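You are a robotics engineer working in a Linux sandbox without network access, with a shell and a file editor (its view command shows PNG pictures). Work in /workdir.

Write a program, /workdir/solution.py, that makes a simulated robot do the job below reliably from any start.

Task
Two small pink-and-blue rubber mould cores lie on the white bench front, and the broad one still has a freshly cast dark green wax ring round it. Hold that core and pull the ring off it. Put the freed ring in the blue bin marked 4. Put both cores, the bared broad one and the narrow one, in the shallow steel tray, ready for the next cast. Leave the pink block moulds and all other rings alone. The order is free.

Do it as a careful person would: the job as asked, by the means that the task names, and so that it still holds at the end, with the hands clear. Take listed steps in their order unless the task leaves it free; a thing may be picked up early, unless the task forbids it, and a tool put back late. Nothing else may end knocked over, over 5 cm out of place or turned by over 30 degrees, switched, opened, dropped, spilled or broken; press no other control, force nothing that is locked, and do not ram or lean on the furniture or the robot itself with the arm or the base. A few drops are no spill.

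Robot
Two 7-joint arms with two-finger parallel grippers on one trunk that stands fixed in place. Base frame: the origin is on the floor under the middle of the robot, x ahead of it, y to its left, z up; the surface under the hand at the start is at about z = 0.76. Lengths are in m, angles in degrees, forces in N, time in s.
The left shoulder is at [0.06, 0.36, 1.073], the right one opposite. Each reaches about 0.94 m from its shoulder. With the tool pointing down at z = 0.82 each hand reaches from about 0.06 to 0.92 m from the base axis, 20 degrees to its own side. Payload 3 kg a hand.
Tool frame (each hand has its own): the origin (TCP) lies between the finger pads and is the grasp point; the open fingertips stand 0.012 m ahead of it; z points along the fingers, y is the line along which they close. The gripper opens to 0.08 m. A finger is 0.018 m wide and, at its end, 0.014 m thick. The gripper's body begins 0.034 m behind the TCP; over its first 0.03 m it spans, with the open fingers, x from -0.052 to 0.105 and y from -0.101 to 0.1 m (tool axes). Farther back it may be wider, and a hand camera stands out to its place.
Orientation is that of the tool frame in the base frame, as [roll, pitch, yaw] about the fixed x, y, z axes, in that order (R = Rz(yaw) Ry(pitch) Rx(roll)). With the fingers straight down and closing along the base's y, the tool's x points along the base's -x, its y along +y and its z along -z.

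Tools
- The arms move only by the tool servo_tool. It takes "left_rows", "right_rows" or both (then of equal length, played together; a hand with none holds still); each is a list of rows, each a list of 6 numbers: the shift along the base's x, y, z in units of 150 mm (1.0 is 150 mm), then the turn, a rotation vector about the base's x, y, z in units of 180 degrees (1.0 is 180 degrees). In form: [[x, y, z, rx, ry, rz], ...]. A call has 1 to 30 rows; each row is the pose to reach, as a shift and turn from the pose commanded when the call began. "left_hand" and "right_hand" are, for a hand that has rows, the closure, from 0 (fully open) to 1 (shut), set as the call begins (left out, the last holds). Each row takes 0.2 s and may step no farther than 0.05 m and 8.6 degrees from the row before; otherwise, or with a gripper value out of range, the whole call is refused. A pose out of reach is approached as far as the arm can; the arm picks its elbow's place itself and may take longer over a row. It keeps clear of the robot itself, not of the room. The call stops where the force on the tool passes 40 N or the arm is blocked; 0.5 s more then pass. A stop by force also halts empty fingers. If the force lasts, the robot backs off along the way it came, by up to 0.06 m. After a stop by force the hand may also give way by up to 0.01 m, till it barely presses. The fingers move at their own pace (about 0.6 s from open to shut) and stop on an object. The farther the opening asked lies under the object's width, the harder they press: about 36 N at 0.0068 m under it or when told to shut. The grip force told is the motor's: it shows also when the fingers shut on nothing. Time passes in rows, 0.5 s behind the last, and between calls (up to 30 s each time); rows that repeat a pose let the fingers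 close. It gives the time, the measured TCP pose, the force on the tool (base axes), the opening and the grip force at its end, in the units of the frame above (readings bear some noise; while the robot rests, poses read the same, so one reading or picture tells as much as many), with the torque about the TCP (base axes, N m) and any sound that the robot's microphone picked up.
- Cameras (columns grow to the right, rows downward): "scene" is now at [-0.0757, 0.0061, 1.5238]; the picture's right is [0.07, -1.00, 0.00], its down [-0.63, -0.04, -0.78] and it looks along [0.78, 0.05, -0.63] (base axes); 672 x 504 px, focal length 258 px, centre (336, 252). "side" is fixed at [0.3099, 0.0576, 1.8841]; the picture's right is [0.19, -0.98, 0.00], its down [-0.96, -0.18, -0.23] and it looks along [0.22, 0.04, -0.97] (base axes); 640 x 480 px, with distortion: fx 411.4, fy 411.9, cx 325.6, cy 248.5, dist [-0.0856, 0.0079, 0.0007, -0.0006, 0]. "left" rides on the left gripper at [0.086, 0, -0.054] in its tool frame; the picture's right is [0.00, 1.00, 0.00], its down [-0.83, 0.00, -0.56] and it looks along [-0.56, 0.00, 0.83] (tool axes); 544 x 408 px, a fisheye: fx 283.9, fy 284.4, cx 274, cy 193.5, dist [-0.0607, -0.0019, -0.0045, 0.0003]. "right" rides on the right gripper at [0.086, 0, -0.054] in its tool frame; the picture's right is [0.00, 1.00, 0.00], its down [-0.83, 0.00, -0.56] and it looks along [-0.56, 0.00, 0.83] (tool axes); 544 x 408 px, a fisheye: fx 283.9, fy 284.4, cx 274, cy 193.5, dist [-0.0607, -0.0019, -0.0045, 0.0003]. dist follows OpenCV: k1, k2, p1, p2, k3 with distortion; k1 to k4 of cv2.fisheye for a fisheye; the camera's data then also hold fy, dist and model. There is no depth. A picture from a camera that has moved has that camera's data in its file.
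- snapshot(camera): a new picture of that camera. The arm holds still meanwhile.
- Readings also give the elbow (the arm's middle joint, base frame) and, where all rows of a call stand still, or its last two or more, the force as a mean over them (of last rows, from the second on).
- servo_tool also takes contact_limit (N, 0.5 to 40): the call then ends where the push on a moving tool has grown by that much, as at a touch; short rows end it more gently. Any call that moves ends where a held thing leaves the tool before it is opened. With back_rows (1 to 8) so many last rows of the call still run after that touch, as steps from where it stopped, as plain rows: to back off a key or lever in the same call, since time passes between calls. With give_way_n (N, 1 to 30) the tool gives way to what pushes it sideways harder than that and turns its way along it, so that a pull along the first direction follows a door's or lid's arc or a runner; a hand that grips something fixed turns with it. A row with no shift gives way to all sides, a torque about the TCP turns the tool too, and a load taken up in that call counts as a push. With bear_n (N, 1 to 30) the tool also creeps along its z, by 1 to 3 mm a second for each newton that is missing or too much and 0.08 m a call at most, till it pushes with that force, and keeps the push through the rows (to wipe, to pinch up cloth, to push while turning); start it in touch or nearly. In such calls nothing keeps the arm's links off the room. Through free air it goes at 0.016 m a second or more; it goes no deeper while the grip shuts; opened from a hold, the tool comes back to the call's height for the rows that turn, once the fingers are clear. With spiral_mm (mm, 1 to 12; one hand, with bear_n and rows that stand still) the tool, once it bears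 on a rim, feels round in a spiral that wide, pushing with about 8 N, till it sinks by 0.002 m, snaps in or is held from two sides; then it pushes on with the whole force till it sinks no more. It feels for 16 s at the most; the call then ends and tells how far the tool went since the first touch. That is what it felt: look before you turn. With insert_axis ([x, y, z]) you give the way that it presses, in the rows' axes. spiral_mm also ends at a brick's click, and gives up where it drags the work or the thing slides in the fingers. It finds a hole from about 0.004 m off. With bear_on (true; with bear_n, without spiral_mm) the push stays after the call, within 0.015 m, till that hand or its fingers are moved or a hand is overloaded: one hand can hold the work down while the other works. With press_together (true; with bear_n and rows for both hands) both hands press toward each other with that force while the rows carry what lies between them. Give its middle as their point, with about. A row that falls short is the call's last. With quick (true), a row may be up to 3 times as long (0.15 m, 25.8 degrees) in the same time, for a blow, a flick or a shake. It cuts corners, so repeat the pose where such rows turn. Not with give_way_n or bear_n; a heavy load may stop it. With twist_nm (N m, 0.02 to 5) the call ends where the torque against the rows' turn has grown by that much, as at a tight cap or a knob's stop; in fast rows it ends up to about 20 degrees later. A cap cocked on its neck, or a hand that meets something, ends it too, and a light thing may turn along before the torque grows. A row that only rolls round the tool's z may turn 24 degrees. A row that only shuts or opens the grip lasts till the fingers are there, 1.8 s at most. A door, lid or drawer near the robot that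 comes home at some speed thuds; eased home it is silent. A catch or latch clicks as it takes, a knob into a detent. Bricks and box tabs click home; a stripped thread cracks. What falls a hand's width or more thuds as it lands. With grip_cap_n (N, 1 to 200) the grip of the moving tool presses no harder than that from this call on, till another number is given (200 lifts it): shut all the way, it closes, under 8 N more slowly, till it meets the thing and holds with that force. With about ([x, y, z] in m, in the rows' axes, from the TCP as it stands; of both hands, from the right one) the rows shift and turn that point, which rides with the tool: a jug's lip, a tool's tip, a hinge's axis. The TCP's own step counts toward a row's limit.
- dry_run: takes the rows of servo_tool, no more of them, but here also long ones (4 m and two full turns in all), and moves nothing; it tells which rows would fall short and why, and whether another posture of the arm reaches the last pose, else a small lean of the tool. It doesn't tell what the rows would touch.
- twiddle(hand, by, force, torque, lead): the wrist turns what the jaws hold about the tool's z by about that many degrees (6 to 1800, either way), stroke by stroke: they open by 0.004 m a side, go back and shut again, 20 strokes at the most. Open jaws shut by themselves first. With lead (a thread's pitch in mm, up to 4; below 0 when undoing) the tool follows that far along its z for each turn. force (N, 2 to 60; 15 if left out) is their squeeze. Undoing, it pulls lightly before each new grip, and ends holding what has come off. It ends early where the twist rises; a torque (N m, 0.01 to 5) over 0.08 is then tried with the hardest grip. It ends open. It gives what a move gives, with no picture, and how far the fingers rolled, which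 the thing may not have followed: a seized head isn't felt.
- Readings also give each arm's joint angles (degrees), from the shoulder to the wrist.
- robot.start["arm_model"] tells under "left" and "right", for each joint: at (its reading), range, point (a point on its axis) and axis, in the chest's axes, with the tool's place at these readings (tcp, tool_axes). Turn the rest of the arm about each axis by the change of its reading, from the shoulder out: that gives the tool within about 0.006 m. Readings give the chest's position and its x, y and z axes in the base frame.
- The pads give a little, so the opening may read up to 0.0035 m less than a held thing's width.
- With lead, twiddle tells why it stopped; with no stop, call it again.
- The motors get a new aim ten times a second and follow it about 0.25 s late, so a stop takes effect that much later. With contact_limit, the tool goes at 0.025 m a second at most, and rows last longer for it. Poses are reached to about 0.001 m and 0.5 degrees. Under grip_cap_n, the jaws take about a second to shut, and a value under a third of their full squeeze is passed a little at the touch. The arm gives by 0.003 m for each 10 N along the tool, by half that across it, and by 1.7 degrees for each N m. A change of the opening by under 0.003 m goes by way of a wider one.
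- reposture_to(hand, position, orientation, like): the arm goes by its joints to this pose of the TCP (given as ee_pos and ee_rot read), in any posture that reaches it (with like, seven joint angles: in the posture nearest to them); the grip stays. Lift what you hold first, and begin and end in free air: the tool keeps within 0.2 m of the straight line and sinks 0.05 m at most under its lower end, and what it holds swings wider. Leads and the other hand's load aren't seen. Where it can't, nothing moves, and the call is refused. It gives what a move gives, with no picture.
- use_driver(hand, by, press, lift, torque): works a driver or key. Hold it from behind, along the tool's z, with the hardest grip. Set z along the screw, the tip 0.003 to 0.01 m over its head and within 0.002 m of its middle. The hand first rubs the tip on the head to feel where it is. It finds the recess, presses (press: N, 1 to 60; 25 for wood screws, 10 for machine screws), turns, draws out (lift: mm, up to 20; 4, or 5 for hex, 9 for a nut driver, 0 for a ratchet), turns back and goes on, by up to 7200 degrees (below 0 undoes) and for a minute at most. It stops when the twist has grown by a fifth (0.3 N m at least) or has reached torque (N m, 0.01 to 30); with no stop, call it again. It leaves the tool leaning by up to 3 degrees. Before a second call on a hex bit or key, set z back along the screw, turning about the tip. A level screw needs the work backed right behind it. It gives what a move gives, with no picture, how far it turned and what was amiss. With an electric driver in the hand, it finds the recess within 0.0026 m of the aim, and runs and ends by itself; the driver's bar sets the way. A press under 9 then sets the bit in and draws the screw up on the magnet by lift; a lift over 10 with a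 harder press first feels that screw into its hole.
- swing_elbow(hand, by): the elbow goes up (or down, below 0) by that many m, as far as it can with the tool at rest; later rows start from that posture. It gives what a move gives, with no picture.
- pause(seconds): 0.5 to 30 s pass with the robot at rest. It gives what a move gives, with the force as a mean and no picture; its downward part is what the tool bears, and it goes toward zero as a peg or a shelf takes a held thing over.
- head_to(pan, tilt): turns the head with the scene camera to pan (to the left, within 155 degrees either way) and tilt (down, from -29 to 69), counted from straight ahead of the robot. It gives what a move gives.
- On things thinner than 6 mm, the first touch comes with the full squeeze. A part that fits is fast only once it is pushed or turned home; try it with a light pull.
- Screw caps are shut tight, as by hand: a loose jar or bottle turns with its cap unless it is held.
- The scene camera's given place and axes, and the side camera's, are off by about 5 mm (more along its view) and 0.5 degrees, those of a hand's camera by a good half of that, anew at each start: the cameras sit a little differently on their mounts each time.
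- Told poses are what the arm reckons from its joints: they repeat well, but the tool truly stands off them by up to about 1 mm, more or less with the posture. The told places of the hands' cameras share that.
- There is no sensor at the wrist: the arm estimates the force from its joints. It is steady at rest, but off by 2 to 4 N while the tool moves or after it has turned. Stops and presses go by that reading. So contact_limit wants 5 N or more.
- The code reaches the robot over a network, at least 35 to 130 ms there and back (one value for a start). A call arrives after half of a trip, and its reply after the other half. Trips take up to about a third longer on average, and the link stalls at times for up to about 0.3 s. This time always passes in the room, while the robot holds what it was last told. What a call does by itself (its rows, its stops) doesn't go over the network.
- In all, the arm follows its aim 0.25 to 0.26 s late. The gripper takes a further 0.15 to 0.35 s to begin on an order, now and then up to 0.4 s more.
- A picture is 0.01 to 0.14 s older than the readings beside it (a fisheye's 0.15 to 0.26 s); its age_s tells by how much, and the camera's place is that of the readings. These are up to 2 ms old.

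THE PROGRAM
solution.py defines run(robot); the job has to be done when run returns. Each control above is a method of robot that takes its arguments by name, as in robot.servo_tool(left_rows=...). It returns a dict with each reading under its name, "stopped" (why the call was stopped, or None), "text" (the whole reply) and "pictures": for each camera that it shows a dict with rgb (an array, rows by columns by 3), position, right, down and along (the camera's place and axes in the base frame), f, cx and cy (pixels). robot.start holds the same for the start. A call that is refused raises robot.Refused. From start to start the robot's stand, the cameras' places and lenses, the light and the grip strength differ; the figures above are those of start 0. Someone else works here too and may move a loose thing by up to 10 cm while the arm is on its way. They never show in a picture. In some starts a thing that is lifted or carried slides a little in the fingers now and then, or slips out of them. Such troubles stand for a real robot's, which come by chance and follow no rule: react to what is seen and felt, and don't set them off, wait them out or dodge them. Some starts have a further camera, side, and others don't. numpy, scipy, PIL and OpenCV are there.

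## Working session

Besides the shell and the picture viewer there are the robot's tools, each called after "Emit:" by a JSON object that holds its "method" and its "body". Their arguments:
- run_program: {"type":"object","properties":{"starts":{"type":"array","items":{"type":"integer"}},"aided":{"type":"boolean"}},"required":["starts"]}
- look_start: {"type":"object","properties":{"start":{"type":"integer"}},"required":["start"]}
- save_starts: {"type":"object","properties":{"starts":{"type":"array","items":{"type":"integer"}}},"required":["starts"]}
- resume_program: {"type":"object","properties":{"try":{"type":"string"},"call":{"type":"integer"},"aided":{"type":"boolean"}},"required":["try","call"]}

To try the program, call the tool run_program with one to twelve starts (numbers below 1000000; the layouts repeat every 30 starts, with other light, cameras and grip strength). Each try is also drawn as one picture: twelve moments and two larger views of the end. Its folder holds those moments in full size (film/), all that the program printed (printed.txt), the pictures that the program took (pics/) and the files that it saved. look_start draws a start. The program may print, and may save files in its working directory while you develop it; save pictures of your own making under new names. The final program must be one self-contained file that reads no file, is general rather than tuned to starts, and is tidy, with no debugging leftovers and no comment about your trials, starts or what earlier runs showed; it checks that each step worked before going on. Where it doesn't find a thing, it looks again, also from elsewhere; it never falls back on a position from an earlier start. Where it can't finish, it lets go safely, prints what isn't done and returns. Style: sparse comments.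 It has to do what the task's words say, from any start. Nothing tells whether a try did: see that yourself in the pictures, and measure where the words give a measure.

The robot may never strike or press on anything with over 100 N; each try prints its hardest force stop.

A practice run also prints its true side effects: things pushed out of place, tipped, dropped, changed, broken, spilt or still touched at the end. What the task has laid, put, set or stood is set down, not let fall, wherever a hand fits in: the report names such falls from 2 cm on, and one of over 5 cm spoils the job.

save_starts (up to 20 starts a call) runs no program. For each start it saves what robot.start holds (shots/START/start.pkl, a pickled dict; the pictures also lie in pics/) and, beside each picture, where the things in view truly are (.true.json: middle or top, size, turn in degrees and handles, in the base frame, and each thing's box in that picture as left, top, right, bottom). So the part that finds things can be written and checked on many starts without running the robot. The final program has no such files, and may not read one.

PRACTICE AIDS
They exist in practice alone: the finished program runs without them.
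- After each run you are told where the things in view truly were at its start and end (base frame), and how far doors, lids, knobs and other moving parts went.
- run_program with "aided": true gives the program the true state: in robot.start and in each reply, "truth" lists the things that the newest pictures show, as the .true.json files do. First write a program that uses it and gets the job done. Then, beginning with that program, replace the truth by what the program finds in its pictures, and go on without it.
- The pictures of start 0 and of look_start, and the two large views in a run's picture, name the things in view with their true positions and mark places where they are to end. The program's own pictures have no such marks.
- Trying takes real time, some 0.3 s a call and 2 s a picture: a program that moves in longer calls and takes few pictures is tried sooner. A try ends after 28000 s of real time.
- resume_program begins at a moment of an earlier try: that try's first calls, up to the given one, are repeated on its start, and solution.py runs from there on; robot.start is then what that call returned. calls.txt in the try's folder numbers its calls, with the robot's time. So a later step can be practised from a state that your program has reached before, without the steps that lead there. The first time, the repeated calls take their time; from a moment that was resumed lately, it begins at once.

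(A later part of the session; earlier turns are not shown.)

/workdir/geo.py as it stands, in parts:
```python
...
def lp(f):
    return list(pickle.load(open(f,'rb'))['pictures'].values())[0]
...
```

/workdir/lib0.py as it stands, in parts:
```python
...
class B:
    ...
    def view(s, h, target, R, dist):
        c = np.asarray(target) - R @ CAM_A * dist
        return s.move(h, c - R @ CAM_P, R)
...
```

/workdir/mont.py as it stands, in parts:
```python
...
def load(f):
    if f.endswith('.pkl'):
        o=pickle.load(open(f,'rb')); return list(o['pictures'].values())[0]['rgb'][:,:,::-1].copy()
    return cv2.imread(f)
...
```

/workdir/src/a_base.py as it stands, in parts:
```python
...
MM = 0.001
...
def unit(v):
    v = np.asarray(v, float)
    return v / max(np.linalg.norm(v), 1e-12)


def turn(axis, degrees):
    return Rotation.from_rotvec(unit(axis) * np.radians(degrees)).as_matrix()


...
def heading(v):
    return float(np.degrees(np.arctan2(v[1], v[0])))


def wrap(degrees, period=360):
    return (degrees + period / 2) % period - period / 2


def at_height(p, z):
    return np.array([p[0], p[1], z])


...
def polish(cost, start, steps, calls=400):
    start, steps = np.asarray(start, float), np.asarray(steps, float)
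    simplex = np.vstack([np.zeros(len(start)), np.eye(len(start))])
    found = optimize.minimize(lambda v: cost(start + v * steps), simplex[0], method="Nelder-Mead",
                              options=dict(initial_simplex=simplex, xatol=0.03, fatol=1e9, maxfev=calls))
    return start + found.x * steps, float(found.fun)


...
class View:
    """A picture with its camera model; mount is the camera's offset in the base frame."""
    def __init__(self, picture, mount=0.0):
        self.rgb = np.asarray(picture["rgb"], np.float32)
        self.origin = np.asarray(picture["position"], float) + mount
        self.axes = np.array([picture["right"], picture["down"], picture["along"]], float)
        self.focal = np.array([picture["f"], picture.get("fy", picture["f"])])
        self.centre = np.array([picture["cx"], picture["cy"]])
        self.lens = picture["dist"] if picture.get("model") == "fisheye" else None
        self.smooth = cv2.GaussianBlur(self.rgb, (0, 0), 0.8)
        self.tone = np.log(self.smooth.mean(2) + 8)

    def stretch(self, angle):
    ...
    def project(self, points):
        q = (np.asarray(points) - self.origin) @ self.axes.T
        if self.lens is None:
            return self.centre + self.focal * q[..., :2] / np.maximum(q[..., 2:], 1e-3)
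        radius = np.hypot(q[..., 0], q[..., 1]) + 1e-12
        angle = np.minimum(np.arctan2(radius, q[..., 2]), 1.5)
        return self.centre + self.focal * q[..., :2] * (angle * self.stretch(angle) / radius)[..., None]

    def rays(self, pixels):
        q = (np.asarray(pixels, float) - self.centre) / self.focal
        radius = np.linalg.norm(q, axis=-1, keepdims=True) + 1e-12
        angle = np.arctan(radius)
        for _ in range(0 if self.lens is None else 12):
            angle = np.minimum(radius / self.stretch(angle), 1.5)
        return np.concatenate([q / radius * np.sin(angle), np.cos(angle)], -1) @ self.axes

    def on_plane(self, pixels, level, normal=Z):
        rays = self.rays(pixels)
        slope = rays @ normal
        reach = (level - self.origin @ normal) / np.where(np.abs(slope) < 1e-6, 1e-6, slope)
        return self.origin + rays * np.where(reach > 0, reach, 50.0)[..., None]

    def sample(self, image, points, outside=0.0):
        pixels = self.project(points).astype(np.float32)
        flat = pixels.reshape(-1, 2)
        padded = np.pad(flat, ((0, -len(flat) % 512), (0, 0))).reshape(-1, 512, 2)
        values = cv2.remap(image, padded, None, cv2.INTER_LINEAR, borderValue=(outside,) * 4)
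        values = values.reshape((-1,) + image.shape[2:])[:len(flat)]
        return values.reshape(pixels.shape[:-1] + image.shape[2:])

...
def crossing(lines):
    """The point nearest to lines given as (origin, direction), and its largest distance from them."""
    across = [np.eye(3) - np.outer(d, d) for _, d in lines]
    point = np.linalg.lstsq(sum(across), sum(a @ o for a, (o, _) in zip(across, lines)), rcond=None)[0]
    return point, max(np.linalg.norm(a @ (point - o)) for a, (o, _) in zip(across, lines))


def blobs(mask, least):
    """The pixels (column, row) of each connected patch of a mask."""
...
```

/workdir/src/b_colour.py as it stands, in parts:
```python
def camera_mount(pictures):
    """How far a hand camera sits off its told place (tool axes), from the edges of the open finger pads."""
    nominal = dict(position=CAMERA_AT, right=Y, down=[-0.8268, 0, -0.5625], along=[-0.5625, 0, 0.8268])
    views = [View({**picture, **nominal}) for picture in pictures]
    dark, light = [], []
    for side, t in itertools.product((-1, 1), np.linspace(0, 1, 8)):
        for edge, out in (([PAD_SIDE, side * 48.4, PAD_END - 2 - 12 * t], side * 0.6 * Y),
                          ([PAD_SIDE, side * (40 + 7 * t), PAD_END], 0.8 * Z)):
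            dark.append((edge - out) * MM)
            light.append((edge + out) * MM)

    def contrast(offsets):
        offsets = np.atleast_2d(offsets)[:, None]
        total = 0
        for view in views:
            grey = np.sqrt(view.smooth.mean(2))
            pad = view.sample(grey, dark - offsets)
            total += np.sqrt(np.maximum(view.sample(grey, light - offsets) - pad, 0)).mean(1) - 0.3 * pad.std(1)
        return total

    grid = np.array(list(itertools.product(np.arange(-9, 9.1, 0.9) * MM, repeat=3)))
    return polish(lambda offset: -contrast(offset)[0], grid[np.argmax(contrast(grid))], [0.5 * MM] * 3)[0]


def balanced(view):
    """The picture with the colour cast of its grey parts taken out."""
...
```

View /workdir/v/a.png

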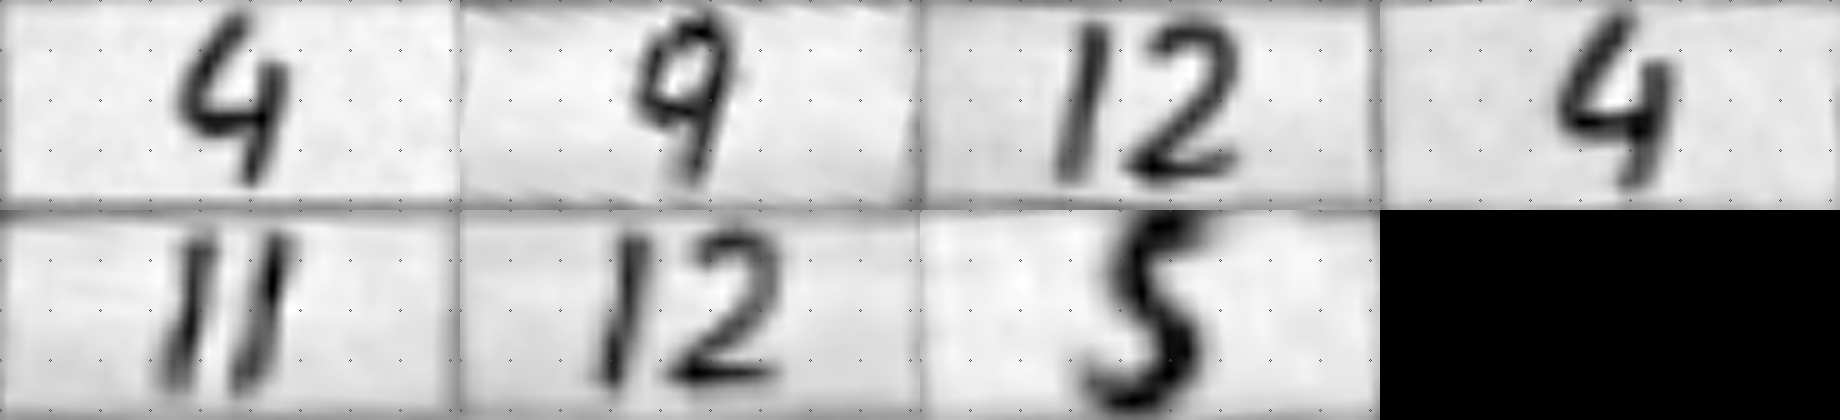

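```bash
cd /workdir; cat > src/d_places.py <<'E'
# ---------------------------------------------------------------- the tray and the bin

TRAY_HALF = np.array([53.0, 78.0]) * MM
TRAY_RIM, TRAY_FLOOR = 16 * MM, 3 * MM
BIN_LABEL = np.array([91.0, -2.0, 80.0]) * MM
BIN_INSIDE = np.array([88.0, 57.0]) * MM
BIN_FLOOR = 4 * MM
LABEL_AREA = 46 * MM * 19.5 * MM
DIGITS = {
    0: [[(2, -16), (-6, -10), (-9, 6), (-2, 15), (6, 8), (9, -8), (2, -16)]],
    1: [[(2.5, -15), (-2.5, 15)]],
    2: [[(-5, -12), (3, -15), (8, -8), (3, 1), (-9, 12), (8, 12)]],
    3: [[(-5, -13), (4, -16), (8, -9), (-1, -2), (7, 5), (1, 15), (-9, 12)]],
    4: [[(1.5, -17), (-7, -5), (-8.5, 1), (-4, 4), (7, 3)], [(9, -7), (7, 4), (4, 15)]],
    5: [[(9, -16), (-2, -15), (-4, -6), (5, 1), (6, 9), (-3, 16), (-11, 12)]],
    6: [[(6, -16), (-5, -6), (-9, 8), (-2, 15), (7, 8), (3, -1), (-7, 3)]],
    7: [[(-7, -15), (9, -15), (-4, 15)]],
    8: [[(2, -16), (-5, -10), (6, 7), (-2, 15), (-9, 8), (8, -10), (2, -16)]],
    9: [[(3.6, 0.6), (-3, 2.4), (-9, -1), (-5, -13), (4, -17), (7.4, -11), (0, 15)]],
}


def edge_strength(view, starts, ends, blur=1.0):
    """How clearly each straight edge shows in a view, from 0 to 1; edges out of the picture give 0."""
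    t = np.linspace(0.08, 0.92, 14)[:, None]
    points = starts[..., None, :] * (1 - t) + ends[..., None, :] * t
    along = np.gradient(view.project(points), axis=-2)
    along /= np.linalg.norm(along, axis=-1, keepdims=True) + 1e-9
    slope = view.sample(view.slopes(blur), points)
    across = np.abs(slope[..., 0] * along[..., 1] - slope[..., 1] * along[..., 0])
    clear = np.maximum(across - np.abs((slope * along).sum(-1)), 0)
    return (clear / (clear + 0.04)).mean(-1)


def placed(points, poses):
    """Points moved by each of the level poses (x, y, z, yaw)."""
    poses = np.atleast_2d(poses)
    turns = Rotation.from_euler("z", poses[:, 3:], degrees=True).as_matrix()
    return poses[:, None, :3] + np.einsum("nij,kj->nki", turns, points)


def find_tray(view, around, radius, level):
    """The steel tray as (middle, yaw): a colourless rectangle of its size with all four rims showing."""
    corners = np.array([[-1, -1, 0], [1, -1, 0], [1, 1, 0], [-1, 1, 0]]) * np.append(TRAY_HALF, 0)

    def score(poses, blur):
        sides = np.max([edge_strength(view, c, np.roll(c, -1, 1), blur)
                        for c in (placed(corners + np.sign(corners) * grow * MM, poses) for grow in (-2, 0, 2))], 0)
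        return np.prod(sides, 1) ** 0.25

    steps = np.arange(-radius, radius, 6 * MM)
    spots = np.array([(around[0] + x, around[1] + y, level + TRAY_RIM) for x in steps for y in steps])
    picture = balanced(view)
    plain = ((np.ptp(picture, axis=2) < 0.16 * picture.max(2)) & (picture.max(2) > 45)).astype(np.float32)
    inner = np.array([(x, y, 0) for x in (-0.03, 0, 0.03) for y in (-0.03, 0, 0.03)])
    spots = spots[view.sample(plain, spots[:, None] + inner).mean(1) > 0.85]
    if not len(spots):
        return None
    rough = []
    for yaw in range(-90, 90, 5):
        poses = np.column_stack([spots, np.full(len(spots), yaw)])
        outline = placed(corners, poses)
        scores = np.prod(edge_strength(view, outline, np.roll(outline, -1, 1), 2.5), 1)
        rough.append((scores.max(), poses[scores.argmax()]))
    rough.sort(key=lambda r: -r[0])
    pose, cost = min((polish(lambda p: -score([p[0], p[1], start[2], p[2]], 1.0)[0], start[[0, 1, 3]],
                             [3 * MM, 3 * MM, 2], 120) for _, start in rough[:6]), key=lambda r: r[1])
    return (at_height(pose, level), wrap(pose[2], 180), -cost) if -cost > 0.1 else None


def find_labels(view):
    """Pale rectangles stuck on blue, each as (rough place, upright picture of its face)."""
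    r, _, b = np.moveaxis(balanced(view), 2, 0)
    blueness = cv2.GaussianBlur((b - r) / (b + r + 12), (0, 0), 0.7)
    taken = []
    for level in (0.12, 0.06, 0.2):
        holes = ndimage.binary_fill_holes(blueness > level) & (blueness <= level)
        for pixels in blobs(ndimage.binary_opening(ndimage.binary_fill_holes(holes), np.ones((3, 3))), 120):
            if len(pixels) > 6000 or any(np.linalg.norm(pixels.mean(0) - p) < 8 for p in taken):
                continue
            ray = view.rays(pixels.mean(0))
            middle, facing = view.origin + ray, unit(at_height(ray, 0))
            right = np.cross(facing, Z)
            spread = view.on_plane(pixels, middle @ facing, facing) - middle
            u = spread @ right
            shear = np.polyfit(u, spread[:, 2], 1)[0]
            v = spread[:, 2] - shear * u
            width, height = u.std() * 12 ** 0.5, v.std() * 12 ** 0.5
            filled = np.mean((np.abs(u) < 0.53 * width) & (np.abs(v) < 0.55 * height))
            if 1.4 * height < width < 3 * height and filled > 0.93:
                taken.append(pixels.mean(0))
                u, v = np.meshgrid(np.linspace(-0.5, 0.5, 92) * width, np.linspace(0.5, -0.5, 42) * height)
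                face = middle + u[..., None] * right + (v + shear * u)[..., None] * Z
                place = view.origin + ray * np.sqrt(LABEL_AREA / (width * height))
                yield place, view.sample(view.rgb[..., :2].mean(2), face)


def read_digit(face):
    """The single digit that a label's face matches best, and the match from 0 to 1."""
    ink = np.ascontiguousarray(-face[4:-4, 16:-16], np.float32)
    best = (0.0, None)
    for digit, wide, tall in itertools.product(DIGITS, (0.9, 1.1), (0.92, 1.05)):
        sheet = np.zeros((44, 72), np.uint8)
        strokes = [((np.array(s) * (wide, tall) + (36, 22)) * 16).astype(np.int32) for s in DIGITS[digit]]
        cv2.polylines(sheet, strokes, False, 255, 2, cv2.LINE_AA, 4)
        for blur in (1.5, 2.5, 4.0):
            drawn = cv2.GaussianBlur(sheet.astype(np.float32), (0, 0), blur)
            match = float(cv2.matchTemplate(drawn, ink, cv2.TM_CCOEFF_NORMED).max())
            if match > best[0]:
                best = (match, digit)
    return best[1], best[0]


def labels_with(digit, view):
    """Rough places of the labels that bear a digit, the best match first."""
    read = [(*read_digit(face), place) for place, face in find_labels(view)]
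    return [place for d, match, place in sorted(read, key=lambda r: -r[1]) if d == digit and match > 0.75]


def bin_edges():
    edges = [((94, -58, 103), (94, 58, 103)), ((-94, -58, 32), (-94, 58, 32)), ((-97, -64, 0), (-97, 64, 0)),
             ((91, -55, 5), (91, 55, 5))]
    for side in (-1, 1):
        for y in (58.5 * side, 66 * side):
            edges += [((-94, y, 32), (-39, y, 100)), ((-39, y, 101), (93, y, 103))]
        edges += [((91, -25, 80 + 10 * side), (91, 21, 80 + 10 * side)),
                  ((91, 23 * side - 2, 70), (91, 23 * side - 2, 90)),
                  ((-96, 65 * side, 0), (-94, 65 * side, 32)), ((0, 56 * side, 5), (91, 56 * side, 5))]
    return np.array(edges, float).swapaxes(0, 1) * MM


def fit_bin(views, label):
    """The open-fronted bin with this label inside its back wall, as (middle of its foot, axes)."""
    starts, ends = bin_edges() - BIN_LABEL

    def score(poses, blur):
        return np.mean([edge_strength(v, placed(starts, poses), placed(ends, poses), blur) for v in views], (0, 2))

    sight = unit(label - views[-1].origin)
    poses = np.array([(*(label + sight * d * MM), yaw) for d in range(-30, 31, 4) for yaw in range(-50, 51)])
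    rough = poses[np.argsort(-score(poses, 2.5))[:4]]
    pose, cost = min((polish(lambda p: -score(p, 1.0)[0], start, [2 * MM, MM, MM, 0.7], 200) for start in rough),
                     key=lambda r: r[1])
    axes = turn(Z, pose[3])
    return (pose[:3] - axes @ BIN_LABEL, axes, -cost) if -cost > 0.1 else None


E
python3 - <<'E'
s=open('/workdir/src/a_base.py').read()
s=s.replace("""        self.tone = np.log(self.smooth.mean(2) + 8)
""","""        self.gradients = {}

    def slopes(self, blur):
        if blur not in self.gradients:
            tone = cv2.GaussianBlur(np.log(self.rgb.mean(2) + 20), (0, 0), blur)
            self.gradients[blur] = np.dstack(np.gradient(tone)[::-1]) * np.float32(blur)
        return self.gradients[blur]
""")
open('/workdir/src/a_base.py','w').write(s)
s=open('/workdir/src/b_colour.py').read()
s=s.replace("PAD_SIDE","10.7").replace("PAD_END - 2","5.9").replace("PAD_END","7.9")
open('/workdir/src/b_colour.py','w').write(s)
E
cat > t_pl.py <<'E'
exec(''.join(open(f'src/{n}.py').read() for n in ['a_base','b_colour','d_places']))
import pickle,time
from geo import lp
CA=np.array([[0,1,0],[-0.8268,0,-0.5625],[-0.5625,0,0.8268]])
for s in [1,2,3,4,5,6,8,9]:
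  T={t['name']:t for n in ['scene','lc2','ltray'] for t in pickle.load(open(f'runs/005_start{s}/{n}.pkl','rb'))['truth'] if 'top' in t}
  for h in 'lr':
    L=lambda n:lp(f'runs/005_start{s}/{h}{n}.pkl')
    m=camera_mount([L('b0')])
    def V(n): p=L(n);return View(p,View(p).axes.T@CA@m)
    o=[s,h];t=time.time()
    for n in ['c0','c1','c2']:
        o.append(' '.join('%s:%.2f'%read_digit(f) for p,f in find_labels(V(n)) if read_digit(f)[1]>.6)+' |')
    vs=[V('c1'),V('c2')]
    lab,e=crossing([(v.origin,unit(labels_with(4,v)[0]-v.origin)) for v in vs])
    p,R,c=fit_bin(vs,lab);bt=np.array(T['parts bin marked four']['top'])
    o+=[((p+BIN_FLOOR*Z-bt)*1000).round(),round(heading(R[:,0]),1),round(c,2),round((fit_bin(vs,lab+[0,.04,0]) or [0]*3)[2],2),round(time.time()-t,1)]
    for n in ['tray','sur']:
        t=time.time();r=find_tray(V(n),[.45,.1],.3,.76)
        o+=[n]+([((r[0]-T['steel ring tray']['top'])*1000).round()[:2],round(r[1]),round(r[2],2),round(time.time()-t,1)] if r else [None])
    r=find_tray(V('n0'),[.45,.1],.3,.76);o+=[r and round(r[2],2)]
    print(*o)
E
python3 t_pl.py
```

```text
1 l 4:0.97 9:0.97 2:0.72 0:0.89 | 4:0.97 0:0.77 2:0.72 | 4:0.97 9:0.95 2:0.72 | [-5. -1.  5.] -9.3 0.5 0.25 3.4 tray [ 0. -0.] 0 0.86 2.9 sur [-5. -2.] 0 0.84 2.6 0.65
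1 r 4:0.96 9:0.94 2:0.75 0:0.90 | 4:0.97 0:0.84 2:0.70 | 4:0.98 9:0.95 2:0.70 | [-5.  3.  7.] -9.5 0.49 0.42 3.0 tray [-1.  0.] 0 0.82 3.1 sur [-164.  205.] 2 0.72 3.2 0.63
2 l 5:0.97 4:0.98 9:0.98 0:0.91 2:0.72 | 4:0.97 0:0.76 2:0.68 | 4:0.96 9:0.95 2:0.71 | [-3. -1.  6.] -9.5 0.57 0.25 3.2 tray [-4. -2.] 0 0.86 2.4 sur [-4. -1.] 0 0.82 3.0 0.64
2 r 5:0.97 4:0.97 9:0.96 0:0.90 2:0.69 | 4:0.97 0:0.82 2:0.68 | 4:0.98 9:0.93 2:0.68 | [-6.  2.  2.] -9.6 0.56 0.26 3.0 tray [-5.  0.] 0 0.84 2.8 sur [-193.  149.] -88 0.77 3.8 0.63
3 l 5:0.97 4:0.97 0:0.90 2:0.74 | 4:0.97 0:0.82 2:0.71 | 4:0.97 9:0.95 2:0.72 | [-32.   5.  12.] -9.3 0.39 0.24 4.1 tray [-2.  1.] 0 0.82 3.2 sur [-5. -1.] 0 0.76 3.4 0.62
3 r 5:0.97 4:0.98 0:0.89 2:0.75 | 4:0.98 0:0.80 2:0.67 | 4:0.96 9:0.96 2:0.66 | [-3.  3.  7.] -9.1 0.57 0.26 3.3 tray [1. 2.] 0 0.85 2.7 sur [-9.  1.] 1 0.69 3.5 0.65
4 l 4:0.98 9:0.92 0:0.88 2:0.70 | 4:0.98 0:0.80 2:0.76 | 4:0.97 9:0.94 2:0.72 | [-6.  1.  8.] -9.9 0.53 0.24 3.4 tray [-2. -2.] 0 0.84 3.7 sur [-2. -1.] 0 0.82 3.5 0.62
4 r 4:0.98 0:0.90 2:0.75 9:0.98 | 4:0.98 0:0.80 2:0.66 | 4:0.96 9:0.96 2:0.71 | [ 42. -16.  -9.] -0.4 0.33 0.27 3.5 tray [-1.  2.] 0 0.85 3.5 sur [-10. -13.] 0 0.71 3.5 0.64
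5 l 5:0.98 4:0.97 0:0.90 2:0.76 | 4:0.97 0:0.79 2:0.71 | 4:0.97 9:0.93 2:0.71 | [-5. -2.  3.] -9.8 0.59 0.27 3.2 tray [0. 1.] 0 0.86 3.6 sur [-2. -1.] 0 0.82 3.4 0.63
5 r 5:0.95 4:0.97 0:0.90 2:0.76 | 4:0.98 0:0.78 2:0.64 | 4:0.97 9:0.96 2:0.69 | [-3.  2.  6.] -9.4 0.57 0.27 3.1 tray [-1. -1.] 0 0.85 3.2 sur [ 2. -3.] 1 0.71 4.0 0.65
6 l 4:0.97 9:0.97 2:0.76 0:0.90 | 4:0.97 0:0.76 2:0.66 | 4:0.97 9:0.94 2:0.71 | [-5. -1.  7.] -9.4 0.56 0.25 3.2 tray [-4.  0.] 0 0.87 3.3 sur [-4. -0.] 1 0.84 3.0 0.65
6 r 4:0.97 9:0.96 2:0.70 0:0.90 | 4:0.97 0:0.85 2:0.72 | 4:0.98 9:0.96 2:0.68 | [-6.  1.  4.] -9.5 0.55 0.26 3.6 tray [-5.  1.] 0 0.83 3.6 sur [-167.  205.] 1 0.73 3.7 0.61
8 l 5:0.99 4:0.98 0:0.91 2:0.66 | 4:0.98 0:0.80 2:0.67 | 4:0.97 9:0.96 2:0.69 | [-5.  1.  5.] -9.0 0.48 0.26 3.8 tray [-4. -2.] 0 0.83 3.8 sur [ 204. -288.] 0 0.47 5.0 0.62
8 r 5:0.98 4:0.98 0:0.91 2:0.74 | 4:0.98 0:0.80 2:0.75 | 4:0.98 9:0.96 2:0.68 | [-17.   5.  10.] -11.3 0.46 0.27 3.7 tray [-1. -2.] 0 0.83 3.6 sur [ -5. -13.] 0 0.68 4.3 0.62
9 l 4:0.97 9:0.97 0:0.89 2:0.73 | 4:0.97 0:0.77 2:0.68 | 4:0.96 9:0.95 2:0.69 | [-0. -0.  5.] -9.6 0.53 0.24 2.6 tray [-3. -2.] 0 0.85 2.6 sur [-2. -4.] 0 0.86 2.6 0.63
9 r 4:0.96 9:0.95 0:0.89 2:0.71 | 4:0.97 0:0.83 2:0.78 | 4:0.98 9:0.95 2:0.68 | [-2.  2.  5.] -9.7 0.55 0.25 2.4 tray [-3. -3.] 0 0.84 2.7 sur [-7. -8.] 0 0.67 4.2 0.63
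```

```bash
cd /workdir && ls -la . src runs && cat src/a_base.py src/b_colour.py
```

```text
.:
total 92
drwxr-xr-x  8 agent agent 4096 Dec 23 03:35 .
drwxr-xr-x 22 root  root  4096 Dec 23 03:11 ..
-rw-r--r--  1 agent agent 1630 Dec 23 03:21 e1.py
-rw-r--r--  1 agent agent 1860 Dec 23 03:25 e2.py
-rw-r--r--  1 agent agent 1507 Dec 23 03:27 e3.py
-rw-r--r--  1 agent agent 2069 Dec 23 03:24 geo.py
-rw-r--r--  1 agent agent 2817 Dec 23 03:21 lib0.py
-rw-r--r--  1 agent agent  576 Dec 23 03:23 mont.py
drwxr-xr-x  2 agent agent 4096 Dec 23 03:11 pics
drwxr-xr-x 12 agent agent 4096 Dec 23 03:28 runs
drwxr-xr-x 42 agent agent 4096 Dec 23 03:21 shots
-rw-r--r--  1 agent agent 4324 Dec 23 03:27 solution.py
drwxr-xr-x  2 agent agent 4096 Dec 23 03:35 src
drwxr-xr-x  3 agent agent 4096 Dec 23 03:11 start0
-rw-r--r--  1 agent agent 1621 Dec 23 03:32 t_cal.py
-rw-r--r--  1 agent agent  416 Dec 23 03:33 t_col.py
-rw-r--r--  1 agent agent 4836 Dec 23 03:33 t_fit.py
-rw-r--r--  1 agent agent 1883 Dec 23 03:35 t_lab.py
-rw-r--r--  1 agent agent 1301 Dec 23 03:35 t_pl.py
-rw-r--r--  1 agent agent  600 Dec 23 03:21 tl.py
drwxr-xr-x  2 agent agent 4096 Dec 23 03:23 v

runs:
total 48
drwxr-xr-x 12 agent agent 4096 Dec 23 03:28 .
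drwxr-xr-x  8 agent agent 4096 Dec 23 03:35 ..
drwxr-xr-x  4 agent agent 4096 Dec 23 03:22 003_start0
drwxr-xr-x  4 agent agent 4096 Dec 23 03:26 004_start0
drwxr-xr-x  4 agent agent 4096 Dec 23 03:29 005_start1
drwxr-xr-x  4 agent agent 4096 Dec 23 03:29 005_start2
drwxr-xr-x  4 agent agent 4096 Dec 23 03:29 005_start3
drwxr-xr-x  4 agent agent 4096 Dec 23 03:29 005_start4
drwxr-xr-x  4 agent agent 4096 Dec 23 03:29 005_start5
drwxr-xr-x  4 agent agent 4096 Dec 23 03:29 005_start6
drwxr-xr-x  4 agent agent 4096 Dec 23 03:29 005_start8
drwxr-xr-x  4 agent agent 4096 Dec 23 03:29 005_start9

src:
total 28
drwxr-xr-x 2 agent agent 4096 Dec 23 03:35 .
drwxr-xr-x 8 agent agent 4096 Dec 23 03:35 ..
-rw-r--r-- 1 agent agent 5354 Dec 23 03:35 a_base.py
-rw-r--r-- 1 agent agent 2108 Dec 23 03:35 b_colour.py
-rw-r--r-- 1 agent agent 7667 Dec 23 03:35 d_places.py
"""Pull a wax ring off its mould core, put the ring in bin 4 and both cores in the steel tray."""
import itertools

import cv2
import numpy as np
from scipy import ndimage, optimize
from scipy.spatial.transform import Rotation

X, Y, Z = np.eye(3)
MM = 0.001
BENCH_Z = 0.76
SIDE = {"left": 1, "right": -1}
OTHER = {"left": "right", "right": "left"}


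class Trouble(Exception):
    """A step did not work."""


# ---------------------------------------------------------------- geometry

def unit(v):
    v = np.asarray(v, float)
    return v / max(np.linalg.norm(v), 1e-12)


def turn(axis, degrees):
    return Rotation.from_rotvec(unit(axis) * np.radians(degrees)).as_matrix()


def frame(z, y):
    z = unit(z)
    y = unit(y - z * (y @ z))
    return np.column_stack([np.cross(y, z), y, z])


def heading(v):
    return float(np.degrees(np.arctan2(v[1], v[0])))


def wrap(degrees, period=360):
    return (degrees + period / 2) % period - period / 2


def at_height(p, z):
    return np.array([p[0], p[1], z])


def apart(p, q):
    return float(np.hypot(p[0] - q[0], p[1] - q[1]))


def polish(cost, start, steps, calls=400):
    start, steps = np.asarray(start, float), np.asarray(steps, float)
    simplex = np.vstack([np.zeros(len(start)), np.eye(len(start))])
    found = optimize.minimize(lambda v: cost(start + v * steps), simplex[0], method="Nelder-Mead",
                              options=dict(initial_simplex=simplex, xatol=0.03, fatol=1e9, maxfev=calls))
    return start + found.x * steps, float(found.fun)


DOWN = frame(-Z, Y)
CAMERA_AT = np.array([0.086, 0.0, -0.054])


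# ---------------------------------------------------------------- pictures

class View:
    """A picture with its camera model; mount is the camera's offset in the base frame."""

    def __init__(self, picture, mount=0.0):
        self.rgb = np.asarray(picture["rgb"], np.float32)
        self.origin = np.asarray(picture["position"], float) + mount
        self.axes = np.array([picture["right"], picture["down"], picture["along"]], float)
        self.focal = np.array([picture["f"], picture.get("fy", picture["f"])])
        self.centre = np.array([picture["cx"], picture["cy"]])
        self.lens = picture["dist"] if picture.get("model") == "fisheye" else None
        self.smooth = cv2.GaussianBlur(self.rgb, (0, 0), 0.8)
        self.gradients = {}

    def slopes(self, blur):
        if blur not in self.gradients:
            tone = cv2.GaussianBlur(np.log(self.rgb.mean(2) + 20), (0, 0), blur)
            self.gradients[blur] = np.dstack(np.gradient(tone)[::-1]) * np.float32(blur)
        return self.gradients[blur]

    def stretch(self, angle):
        k, s = self.lens, angle * angle
        return 1 + s * (k[0] + s * (k[1] + s * (k[2] + s * k[3])))

    def project(self, points):
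        q = (np.asarray(points) - self.origin) @ self.axes.T
        if self.lens is None:
            return self.centre + self.focal * q[..., :2] / np.maximum(q[..., 2:], 1e-3)
        radius = np.hypot(q[..., 0], q[..., 1]) + 1e-12
        angle = np.minimum(np.arctan2(radius, q[..., 2]), 1.5)
        return self.centre + self.focal * q[..., :2] * (angle * self.stretch(angle) / radius)[..., None]

    def rays(self, pixels):
        q = (np.asarray(pixels, float) - self.centre) / self.focal
        radius = np.linalg.norm(q, axis=-1, keepdims=True) + 1e-12
        angle = np.arctan(radius)
        for _ in range(0 if self.lens is None else 12):
            angle = np.minimum(radius / self.stretch(angle), 1.5)
        return np.concatenate([q / radius * np.sin(angle), np.cos(angle)], -1) @ self.axes

    def on_plane(self, pixels, level, normal=Z):
        rays = self.rays(pixels)
        slope = rays @ normal
        reach = (level - self.origin @ normal) / np.where(np.abs(slope) < 1e-6, 1e-6, slope)
        return self.origin + rays * np.where(reach > 0, reach, 50.0)[..., None]

    def sample(self, image, points, outside=0.0):
        pixels = self.project(points).astype(np.float32)
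        flat = pixels.reshape(-1, 2)
        padded = np.pad(flat, ((0, -len(flat) % 512), (0, 0))).reshape(-1, 512, 2)
        values = cv2.remap(image, padded, None, cv2.INTER_LINEAR, borderValue=(outside,) * 4)
        values = values.reshape((-1,) + image.shape[2:])[:len(flat)]
        return values.reshape(pixels.shape[:-1] + image.shape[2:])

    def scale(self, point):
        """Metres per pixel at a point."""
        return float(np.linalg.norm(point - self.origin) / self.focal[0])


def crossing(lines):
    """The point nearest to lines given as (origin, direction), and its largest distance from them."""
    across = [np.eye(3) - np.outer(d, d) for _, d in lines]
    point = np.linalg.lstsq(sum(across), sum(a @ o for a, (o, _) in zip(across, lines)), rcond=None)[0]
    return point, max(np.linalg.norm(a @ (point - o)) for a, (o, _) in zip(across, lines))


def blobs(mask, least):
    """The pixels (column, row) of each connected patch of a mask."""
    labels, _ = ndimage.label(mask, np.ones((3, 3)))
    for number, box in enumerate(ndimage.find_objects(labels), 1):
        rows, columns = np.nonzero(labels[box] == number)
        if len(rows) >= least:
            yield np.column_stack([columns + box[1].start, rows + box[0].start])


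def ramp(value, low, high):
    return np.clip((value - low) / (high - low), 0, 1)


def camera_mount(pictures):
    """How far a hand camera sits off its told place (tool axes), from the edges of the open finger pads."""
    nominal = dict(position=CAMERA_AT, right=Y, down=[-0.8268, 0, -0.5625], along=[-0.5625, 0, 0.8268])
    views = [View({**picture, **nominal}) for picture in pictures]
    dark, light = [], []
    for side, t in itertools.product((-1, 1), np.linspace(0, 1, 8)):
        for edge, out in (([10.7, side * 48.4, 5.9 - 12 * t], side * 0.6 * Y),
                          ([10.7, side * (40 + 7 * t), 7.9], 0.8 * Z)):
            dark.append((edge - out) * MM)
            light.append((edge + out) * MM)

    def contrast(offsets):
        offsets = np.atleast_2d(offsets)[:, None]
        total = 0
        for view in views:
            grey = np.sqrt(view.smooth.mean(2))
            pad = view.sample(grey, dark - offsets)
            total += np.sqrt(np.maximum(view.sample(grey, light - offsets) - pad, 0)).mean(1) - 0.3 * pad.std(1)
        return total

    grid = np.array(list(itertools.product(np.arange(-9, 9.1, 0.9) * MM, repeat=3)))
    return polish(lambda offset: -contrast(offset)[0], grid[np.argmax(contrast(grid))], [0.5 * MM] * 3)[0]


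def balanced(view):
    """The picture with the colour cast of its grey parts taken out."""
    pixels = view.smooth[::3, ::3].reshape(-1, 3)
    top, low = pixels.max(1), pixels.min(1)
    grey = pixels[(top < 245) & (low > 30) & (top - low < 0.25 * top)]
    if len(grey) < 50:
        return view.smooth
    return view.smooth / np.median(grey / grey.mean(1, keepdims=True), 0)


def colours(view):
    """How pink, blue and wax green each pixel is, from 0 to 1."""
    r, g, b = np.moveaxis(balanced(view), 2, 0)
    pink = ramp((r - g) / (r + g + 12), 0.09, 0.19) * ramp((b - g) / (b + g + 12), -0.02, 0.04)
    blue = ramp((b - r) / (b + r + 12), 0.12, 0.30) * ramp((b - g) / (b + g + 12), 0.02, 0.08)
    wax = ramp((g - b) / (g + b + 12), 0.05, 0.13) * ramp((g - r) / (g + r + 12), -0.05, -0.01)
    wax *= ramp((g - r) / (g + r + 12), 0.2, 0.12)
    return np.dstack([pink, blue, wax]).astype(np.float32)
```

```bash
cd /workdir && cat src/d_places.py t_pl.py
```

```text
# ---------------------------------------------------------------- the tray and the bin

TRAY_HALF = np.array([53.0, 78.0]) * MM
TRAY_RIM, TRAY_FLOOR = 16 * MM, 3 * MM
BIN_LABEL = np.array([91.0, -2.0, 80.0]) * MM
BIN_INSIDE = np.array([88.0, 57.0]) * MM
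BIN_FLOOR = 4 * MM
LABEL_AREA = 46 * MM * 19.5 * MM
DIGITS = {
    0: [[(2, -16), (-6, -10), (-9, 6), (-2, 15), (6, 8), (9, -8), (2, -16)]],
    1: [[(2.5, -15), (-2.5, 15)]],
    2: [[(-5, -12), (3, -15), (8, -8), (3, 1), (-9, 12), (8, 12)]],
    3: [[(-5, -13), (4, -16), (8, -9), (-1, -2), (7, 5), (1, 15), (-9, 12)]],
    4: [[(1.5, -17), (-7, -5), (-8.5, 1), (-4, 4), (7, 3)], [(9, -7), (7, 4), (4, 15)]],
    5: [[(9, -16), (-2, -15), (-4, -6), (5, 1), (6, 9), (-3, 16), (-11, 12)]],
    6: [[(6, -16), (-5, -6), (-9, 8), (-2, 15), (7, 8), (3, -1), (-7, 3)]],
    7: [[(-7, -15), (9, -15), (-4, 15)]],
    8: [[(2, -16), (-5, -10), (6, 7), (-2, 15), (-9, 8), (8, -10), (2, -16)]],
    9: [[(3.6, 0.6), (-3, 2.4), (-9, -1), (-5, -13), (4, -17), (7.4, -11), (0, 15)]],
}


def edge_strength(view, starts, ends, blur=1.0):
    """How clearly each straight edge shows in a view, from 0 to 1; edges out of the picture give 0."""
    t = np.linspace(0.08, 0.92, 14)[:, None]
    points = starts[..., None, :] * (1 - t) + ends[..., None, :] * t
    along = np.gradient(view.project(points), axis=-2)
    along /= np.linalg.norm(along, axis=-1, keepdims=True) + 1e-9
    slope = view.sample(view.slopes(blur), points)
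    across = np.abs(slope[..., 0] * along[..., 1] - slope[..., 1] * along[..., 0])
    clear = np.maximum(across - np.abs((slope * along).sum(-1)), 0)
    return (clear / (clear + 0.04)).mean(-1)


def placed(points, poses):
    """Points moved by each of the level poses (x, y, z, yaw)."""
    poses = np.atleast_2d(poses)
    turns = Rotation.from_euler("z", poses[:, 3:], degrees=True).as_matrix()
    return poses[:, None, :3] + np.einsum("nij,kj->nki", turns, points)


def find_tray(view, around, radius, level):
    """The steel tray as (middle, yaw): a colourless rectangle of its size with all four rims showing."""
    corners = np.array([[-1, -1, 0], [1, -1, 0], [1, 1, 0], [-1, 1, 0]]) * np.append(TRAY_HALF, 0)

    def score(poses, blur):
        sides = np.max([edge_strength(view, c, np.roll(c, -1, 1), blur)
                        for c in (placed(corners + np.sign(corners) * grow * MM, poses) for grow in (-2, 0, 2))], 0)
        return np.prod(sides, 1) ** 0.25

    steps = np.arange(-radius, radius, 6 * MM)
    spots = np.array([(around[0] + x, around[1] + y, level + TRAY_RIM) for x in steps for y in steps])
    picture = balanced(view)
    plain = ((np.ptp(picture, axis=2) < 0.16 * picture.max(2)) & (picture.max(2) > 45)).astype(np.float32)
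    inner = np.array([(x, y, 0) for x in (-0.03, 0, 0.03) for y in (-0.03, 0, 0.03)])
    spots = spots[view.sample(plain, spots[:, None] + inner).mean(1) > 0.85]
    if not len(spots):
        return None
    rough = []
    for yaw in range(-90, 90, 5):
        poses = np.column_stack([spots, np.full(len(spots), yaw)])
        outline = placed(corners, poses)
        scores = np.prod(edge_strength(view, outline, np.roll(outline, -1, 1), 2.5), 1)
        rough.append((scores.max(), poses[scores.argmax()]))
    rough.sort(key=lambda r: -r[0])
    pose, cost = min((polish(lambda p: -score([p[0], p[1], start[2], p[2]], 1.0)[0], start[[0, 1, 3]],
                             [3 * MM, 3 * MM, 2], 120) for _, start in rough[:6]), key=lambda r: r[1])
    return (at_height(pose, level), wrap(pose[2], 180), -cost) if -cost > 0.1 else None


def find_labels(view):
    """Pale rectangles stuck on blue, each as (rough place, upright picture of its face)."""
    r, _, b = np.moveaxis(balanced(view), 2, 0)
    blueness = cv2.GaussianBlur((b - r) / (b + r + 12), (0, 0), 0.7)
    taken = []
    for level in (0.12, 0.06, 0.2):
        holes = ndimage.binary_fill_holes(blueness > level) & (blueness <= level)
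        for pixels in blobs(ndimage.binary_opening(ndimage.binary_fill_holes(holes), np.ones((3, 3))), 120):
            if len(pixels) > 6000 or any(np.linalg.norm(pixels.mean(0) - p) < 8 for p in taken):
                continue
            ray = view.rays(pixels.mean(0))
            middle, facing = view.origin + ray, unit(at_height(ray, 0))
            right = np.cross(facing, Z)
            spread = view.on_plane(pixels, middle @ facing, facing) - middle
            u = spread @ right
            shear = np.polyfit(u, spread[:, 2], 1)[0]
            v = spread[:, 2] - shear * u
            width, height = u.std() * 12 ** 0.5, v.std() * 12 ** 0.5
            filled = np.mean((np.abs(u) < 0.53 * width) & (np.abs(v) < 0.55 * height))
            if 1.4 * height < width < 3 * height and filled > 0.93:
                taken.append(pixels.mean(0))
                u, v = np.meshgrid(np.linspace(-0.5, 0.5, 92) * width, np.linspace(0.5, -0.5, 42) * height)
                face = middle + u[..., None] * right + (v + shear * u)[..., None] * Z
                place = view.origin + ray * np.sqrt(LABEL_AREA / (width * height))
                yield place, view.sample(view.rgb[..., :2].mean(2), face)


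def read_digit(face):
    """The single digit that a label's face matches best, and the match from 0 to 1."""
    ink = np.ascontiguousarray(-face[4:-4, 16:-16], np.float32)
    best = (0.0, None)
    for digit, wide, tall in itertools.product(DIGITS, (0.9, 1.1), (0.92, 1.05)):
        sheet = np.zeros((44, 72), np.uint8)
        strokes = [((np.array(s) * (wide, tall) + (36, 22)) * 16).astype(np.int32) for s in DIGITS[digit]]
        cv2.polylines(sheet, strokes, False, 255, 2, cv2.LINE_AA, 4)
        for blur in (1.5, 2.5, 4.0):
            drawn = cv2.GaussianBlur(sheet.astype(np.float32), (0, 0), blur)
            match = float(cv2.matchTemplate(drawn, ink, cv2.TM_CCOEFF_NORMED).max())
            if match > best[0]:
                best = (match, digit)
    return best[1], best[0]


def labels_with(digit, view):
    """Rough places of the labels that bear a digit, the best match first."""
    read = [(*read_digit(face), place) for place, face in find_labels(view)]
    return [place for d, match, place in sorted(read, key=lambda r: -r[1]) if d == digit and match > 0.75]


def bin_edges():
    edges = [((94, -58, 103), (94, 58, 103)), ((-94, -58, 32), (-94, 58, 32)), ((-97, -64, 0), (-97, 64, 0)),
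             ((91, -55, 5), (91, 55, 5))]
    for side in (-1, 1):
        for y in (58.5 * side, 66 * side):
            edges += [((-94, y, 32), (-39, y, 100)), ((-39, y, 101), (93, y, 103))]
        edges += [((91, -25, 80 + 10 * side), (91, 21, 80 + 10 * side)),
                  ((91, 23 * side - 2, 70), (91, 23 * side - 2, 90)),
                  ((-96, 65 * side, 0), (-94, 65 * side, 32)), ((0, 56 * side, 5), (91, 56 * side, 5))]
    return np.array(edges, float).swapaxes(0, 1) * MM


def fit_bin(views, label):
    """The open-fronted bin with this label inside its back wall, as (middle of its foot, axes)."""
    starts, ends = bin_edges() - BIN_LABEL

    def score(poses, blur):
        return np.mean([edge_strength(v, placed(starts, poses), placed(ends, poses), blur) for v in views], (0, 2))

    sight = unit(label - views[-1].origin)
    poses = np.array([(*(label + sight * d * MM), yaw) for d in range(-30, 31, 4) for yaw in range(-50, 51)])
    rough = poses[np.argsort(-score(poses, 2.5))[:4]]
    pose, cost = min((polish(lambda p: -score(p, 1.0)[0], start, [2 * MM, MM, MM, 0.7], 200) for start in rough),
                     key=lambda r: r[1])
    axes = turn(Z, pose[3])
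    return (pose[:3] - axes @ BIN_LABEL, axes, -cost) if -cost > 0.1 else None


exec(''.join(open(f'src/{n}.py').read() for n in ['a_base','b_colour','d_places']))
import pickle,time
from geo import lp
CA=np.array([[0,1,0],[-0.8268,0,-0.5625],[-0.5625,0,0.8268]])
for s in [1,2,3,4,5,6,8,9]:
  T={t['name']:t for n in ['scene','lc2','ltray'] for t in pickle.load(open(f'runs/005_start{s}/{n}.pkl','rb'))['truth'] if 'top' in t}
  for h in 'lr':
    L=lambda n:lp(f'runs/005_start{s}/{h}{n}.pkl')
    m=camera_mount([L('b0')])
    def V(n): p=L(n);return View(p,View(p).axes.T@CA@m)
    o=[s,h];t=time.time()
    for n in ['c0','c1','c2']:
        o.append(' '.join('%s:%.2f'%read_digit(f) for p,f in find_labels(V(n)) if read_digit(f)[1]>.6)+' |')
    vs=[V('c1'),V('c2')]
    lab,e=crossing([(v.origin,unit(labels_with(4,v)[0]-v.origin)) for v in vs])
    p,R,c=fit_bin(vs,lab);bt=np.array(T['parts bin marked four']['top'])
    o+=[((p+BIN_FLOOR*Z-bt)*1000).round(),round(heading(R[:,0]),1),round(c,2),round((fit_bin(vs,lab+[0,.04,0]) or [0]*3)[2],2),round(time.time()-t,1)]
    for n in ['tray','sur']:
        t=time.time();r=find_tray(V(n),[.45,.1],.3,.76)
        o+=[n]+([((r[0]-T['steel ring tray']['top'])*1000).round()[:2],round(r[1]),round(r[2],2),round(time.time()-t,1)] if r else [None])
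    r=find_tray(V('n0'),[.45,.1],.3,.76);o+=[r and round(r[2],2)]
    print(*o)
```

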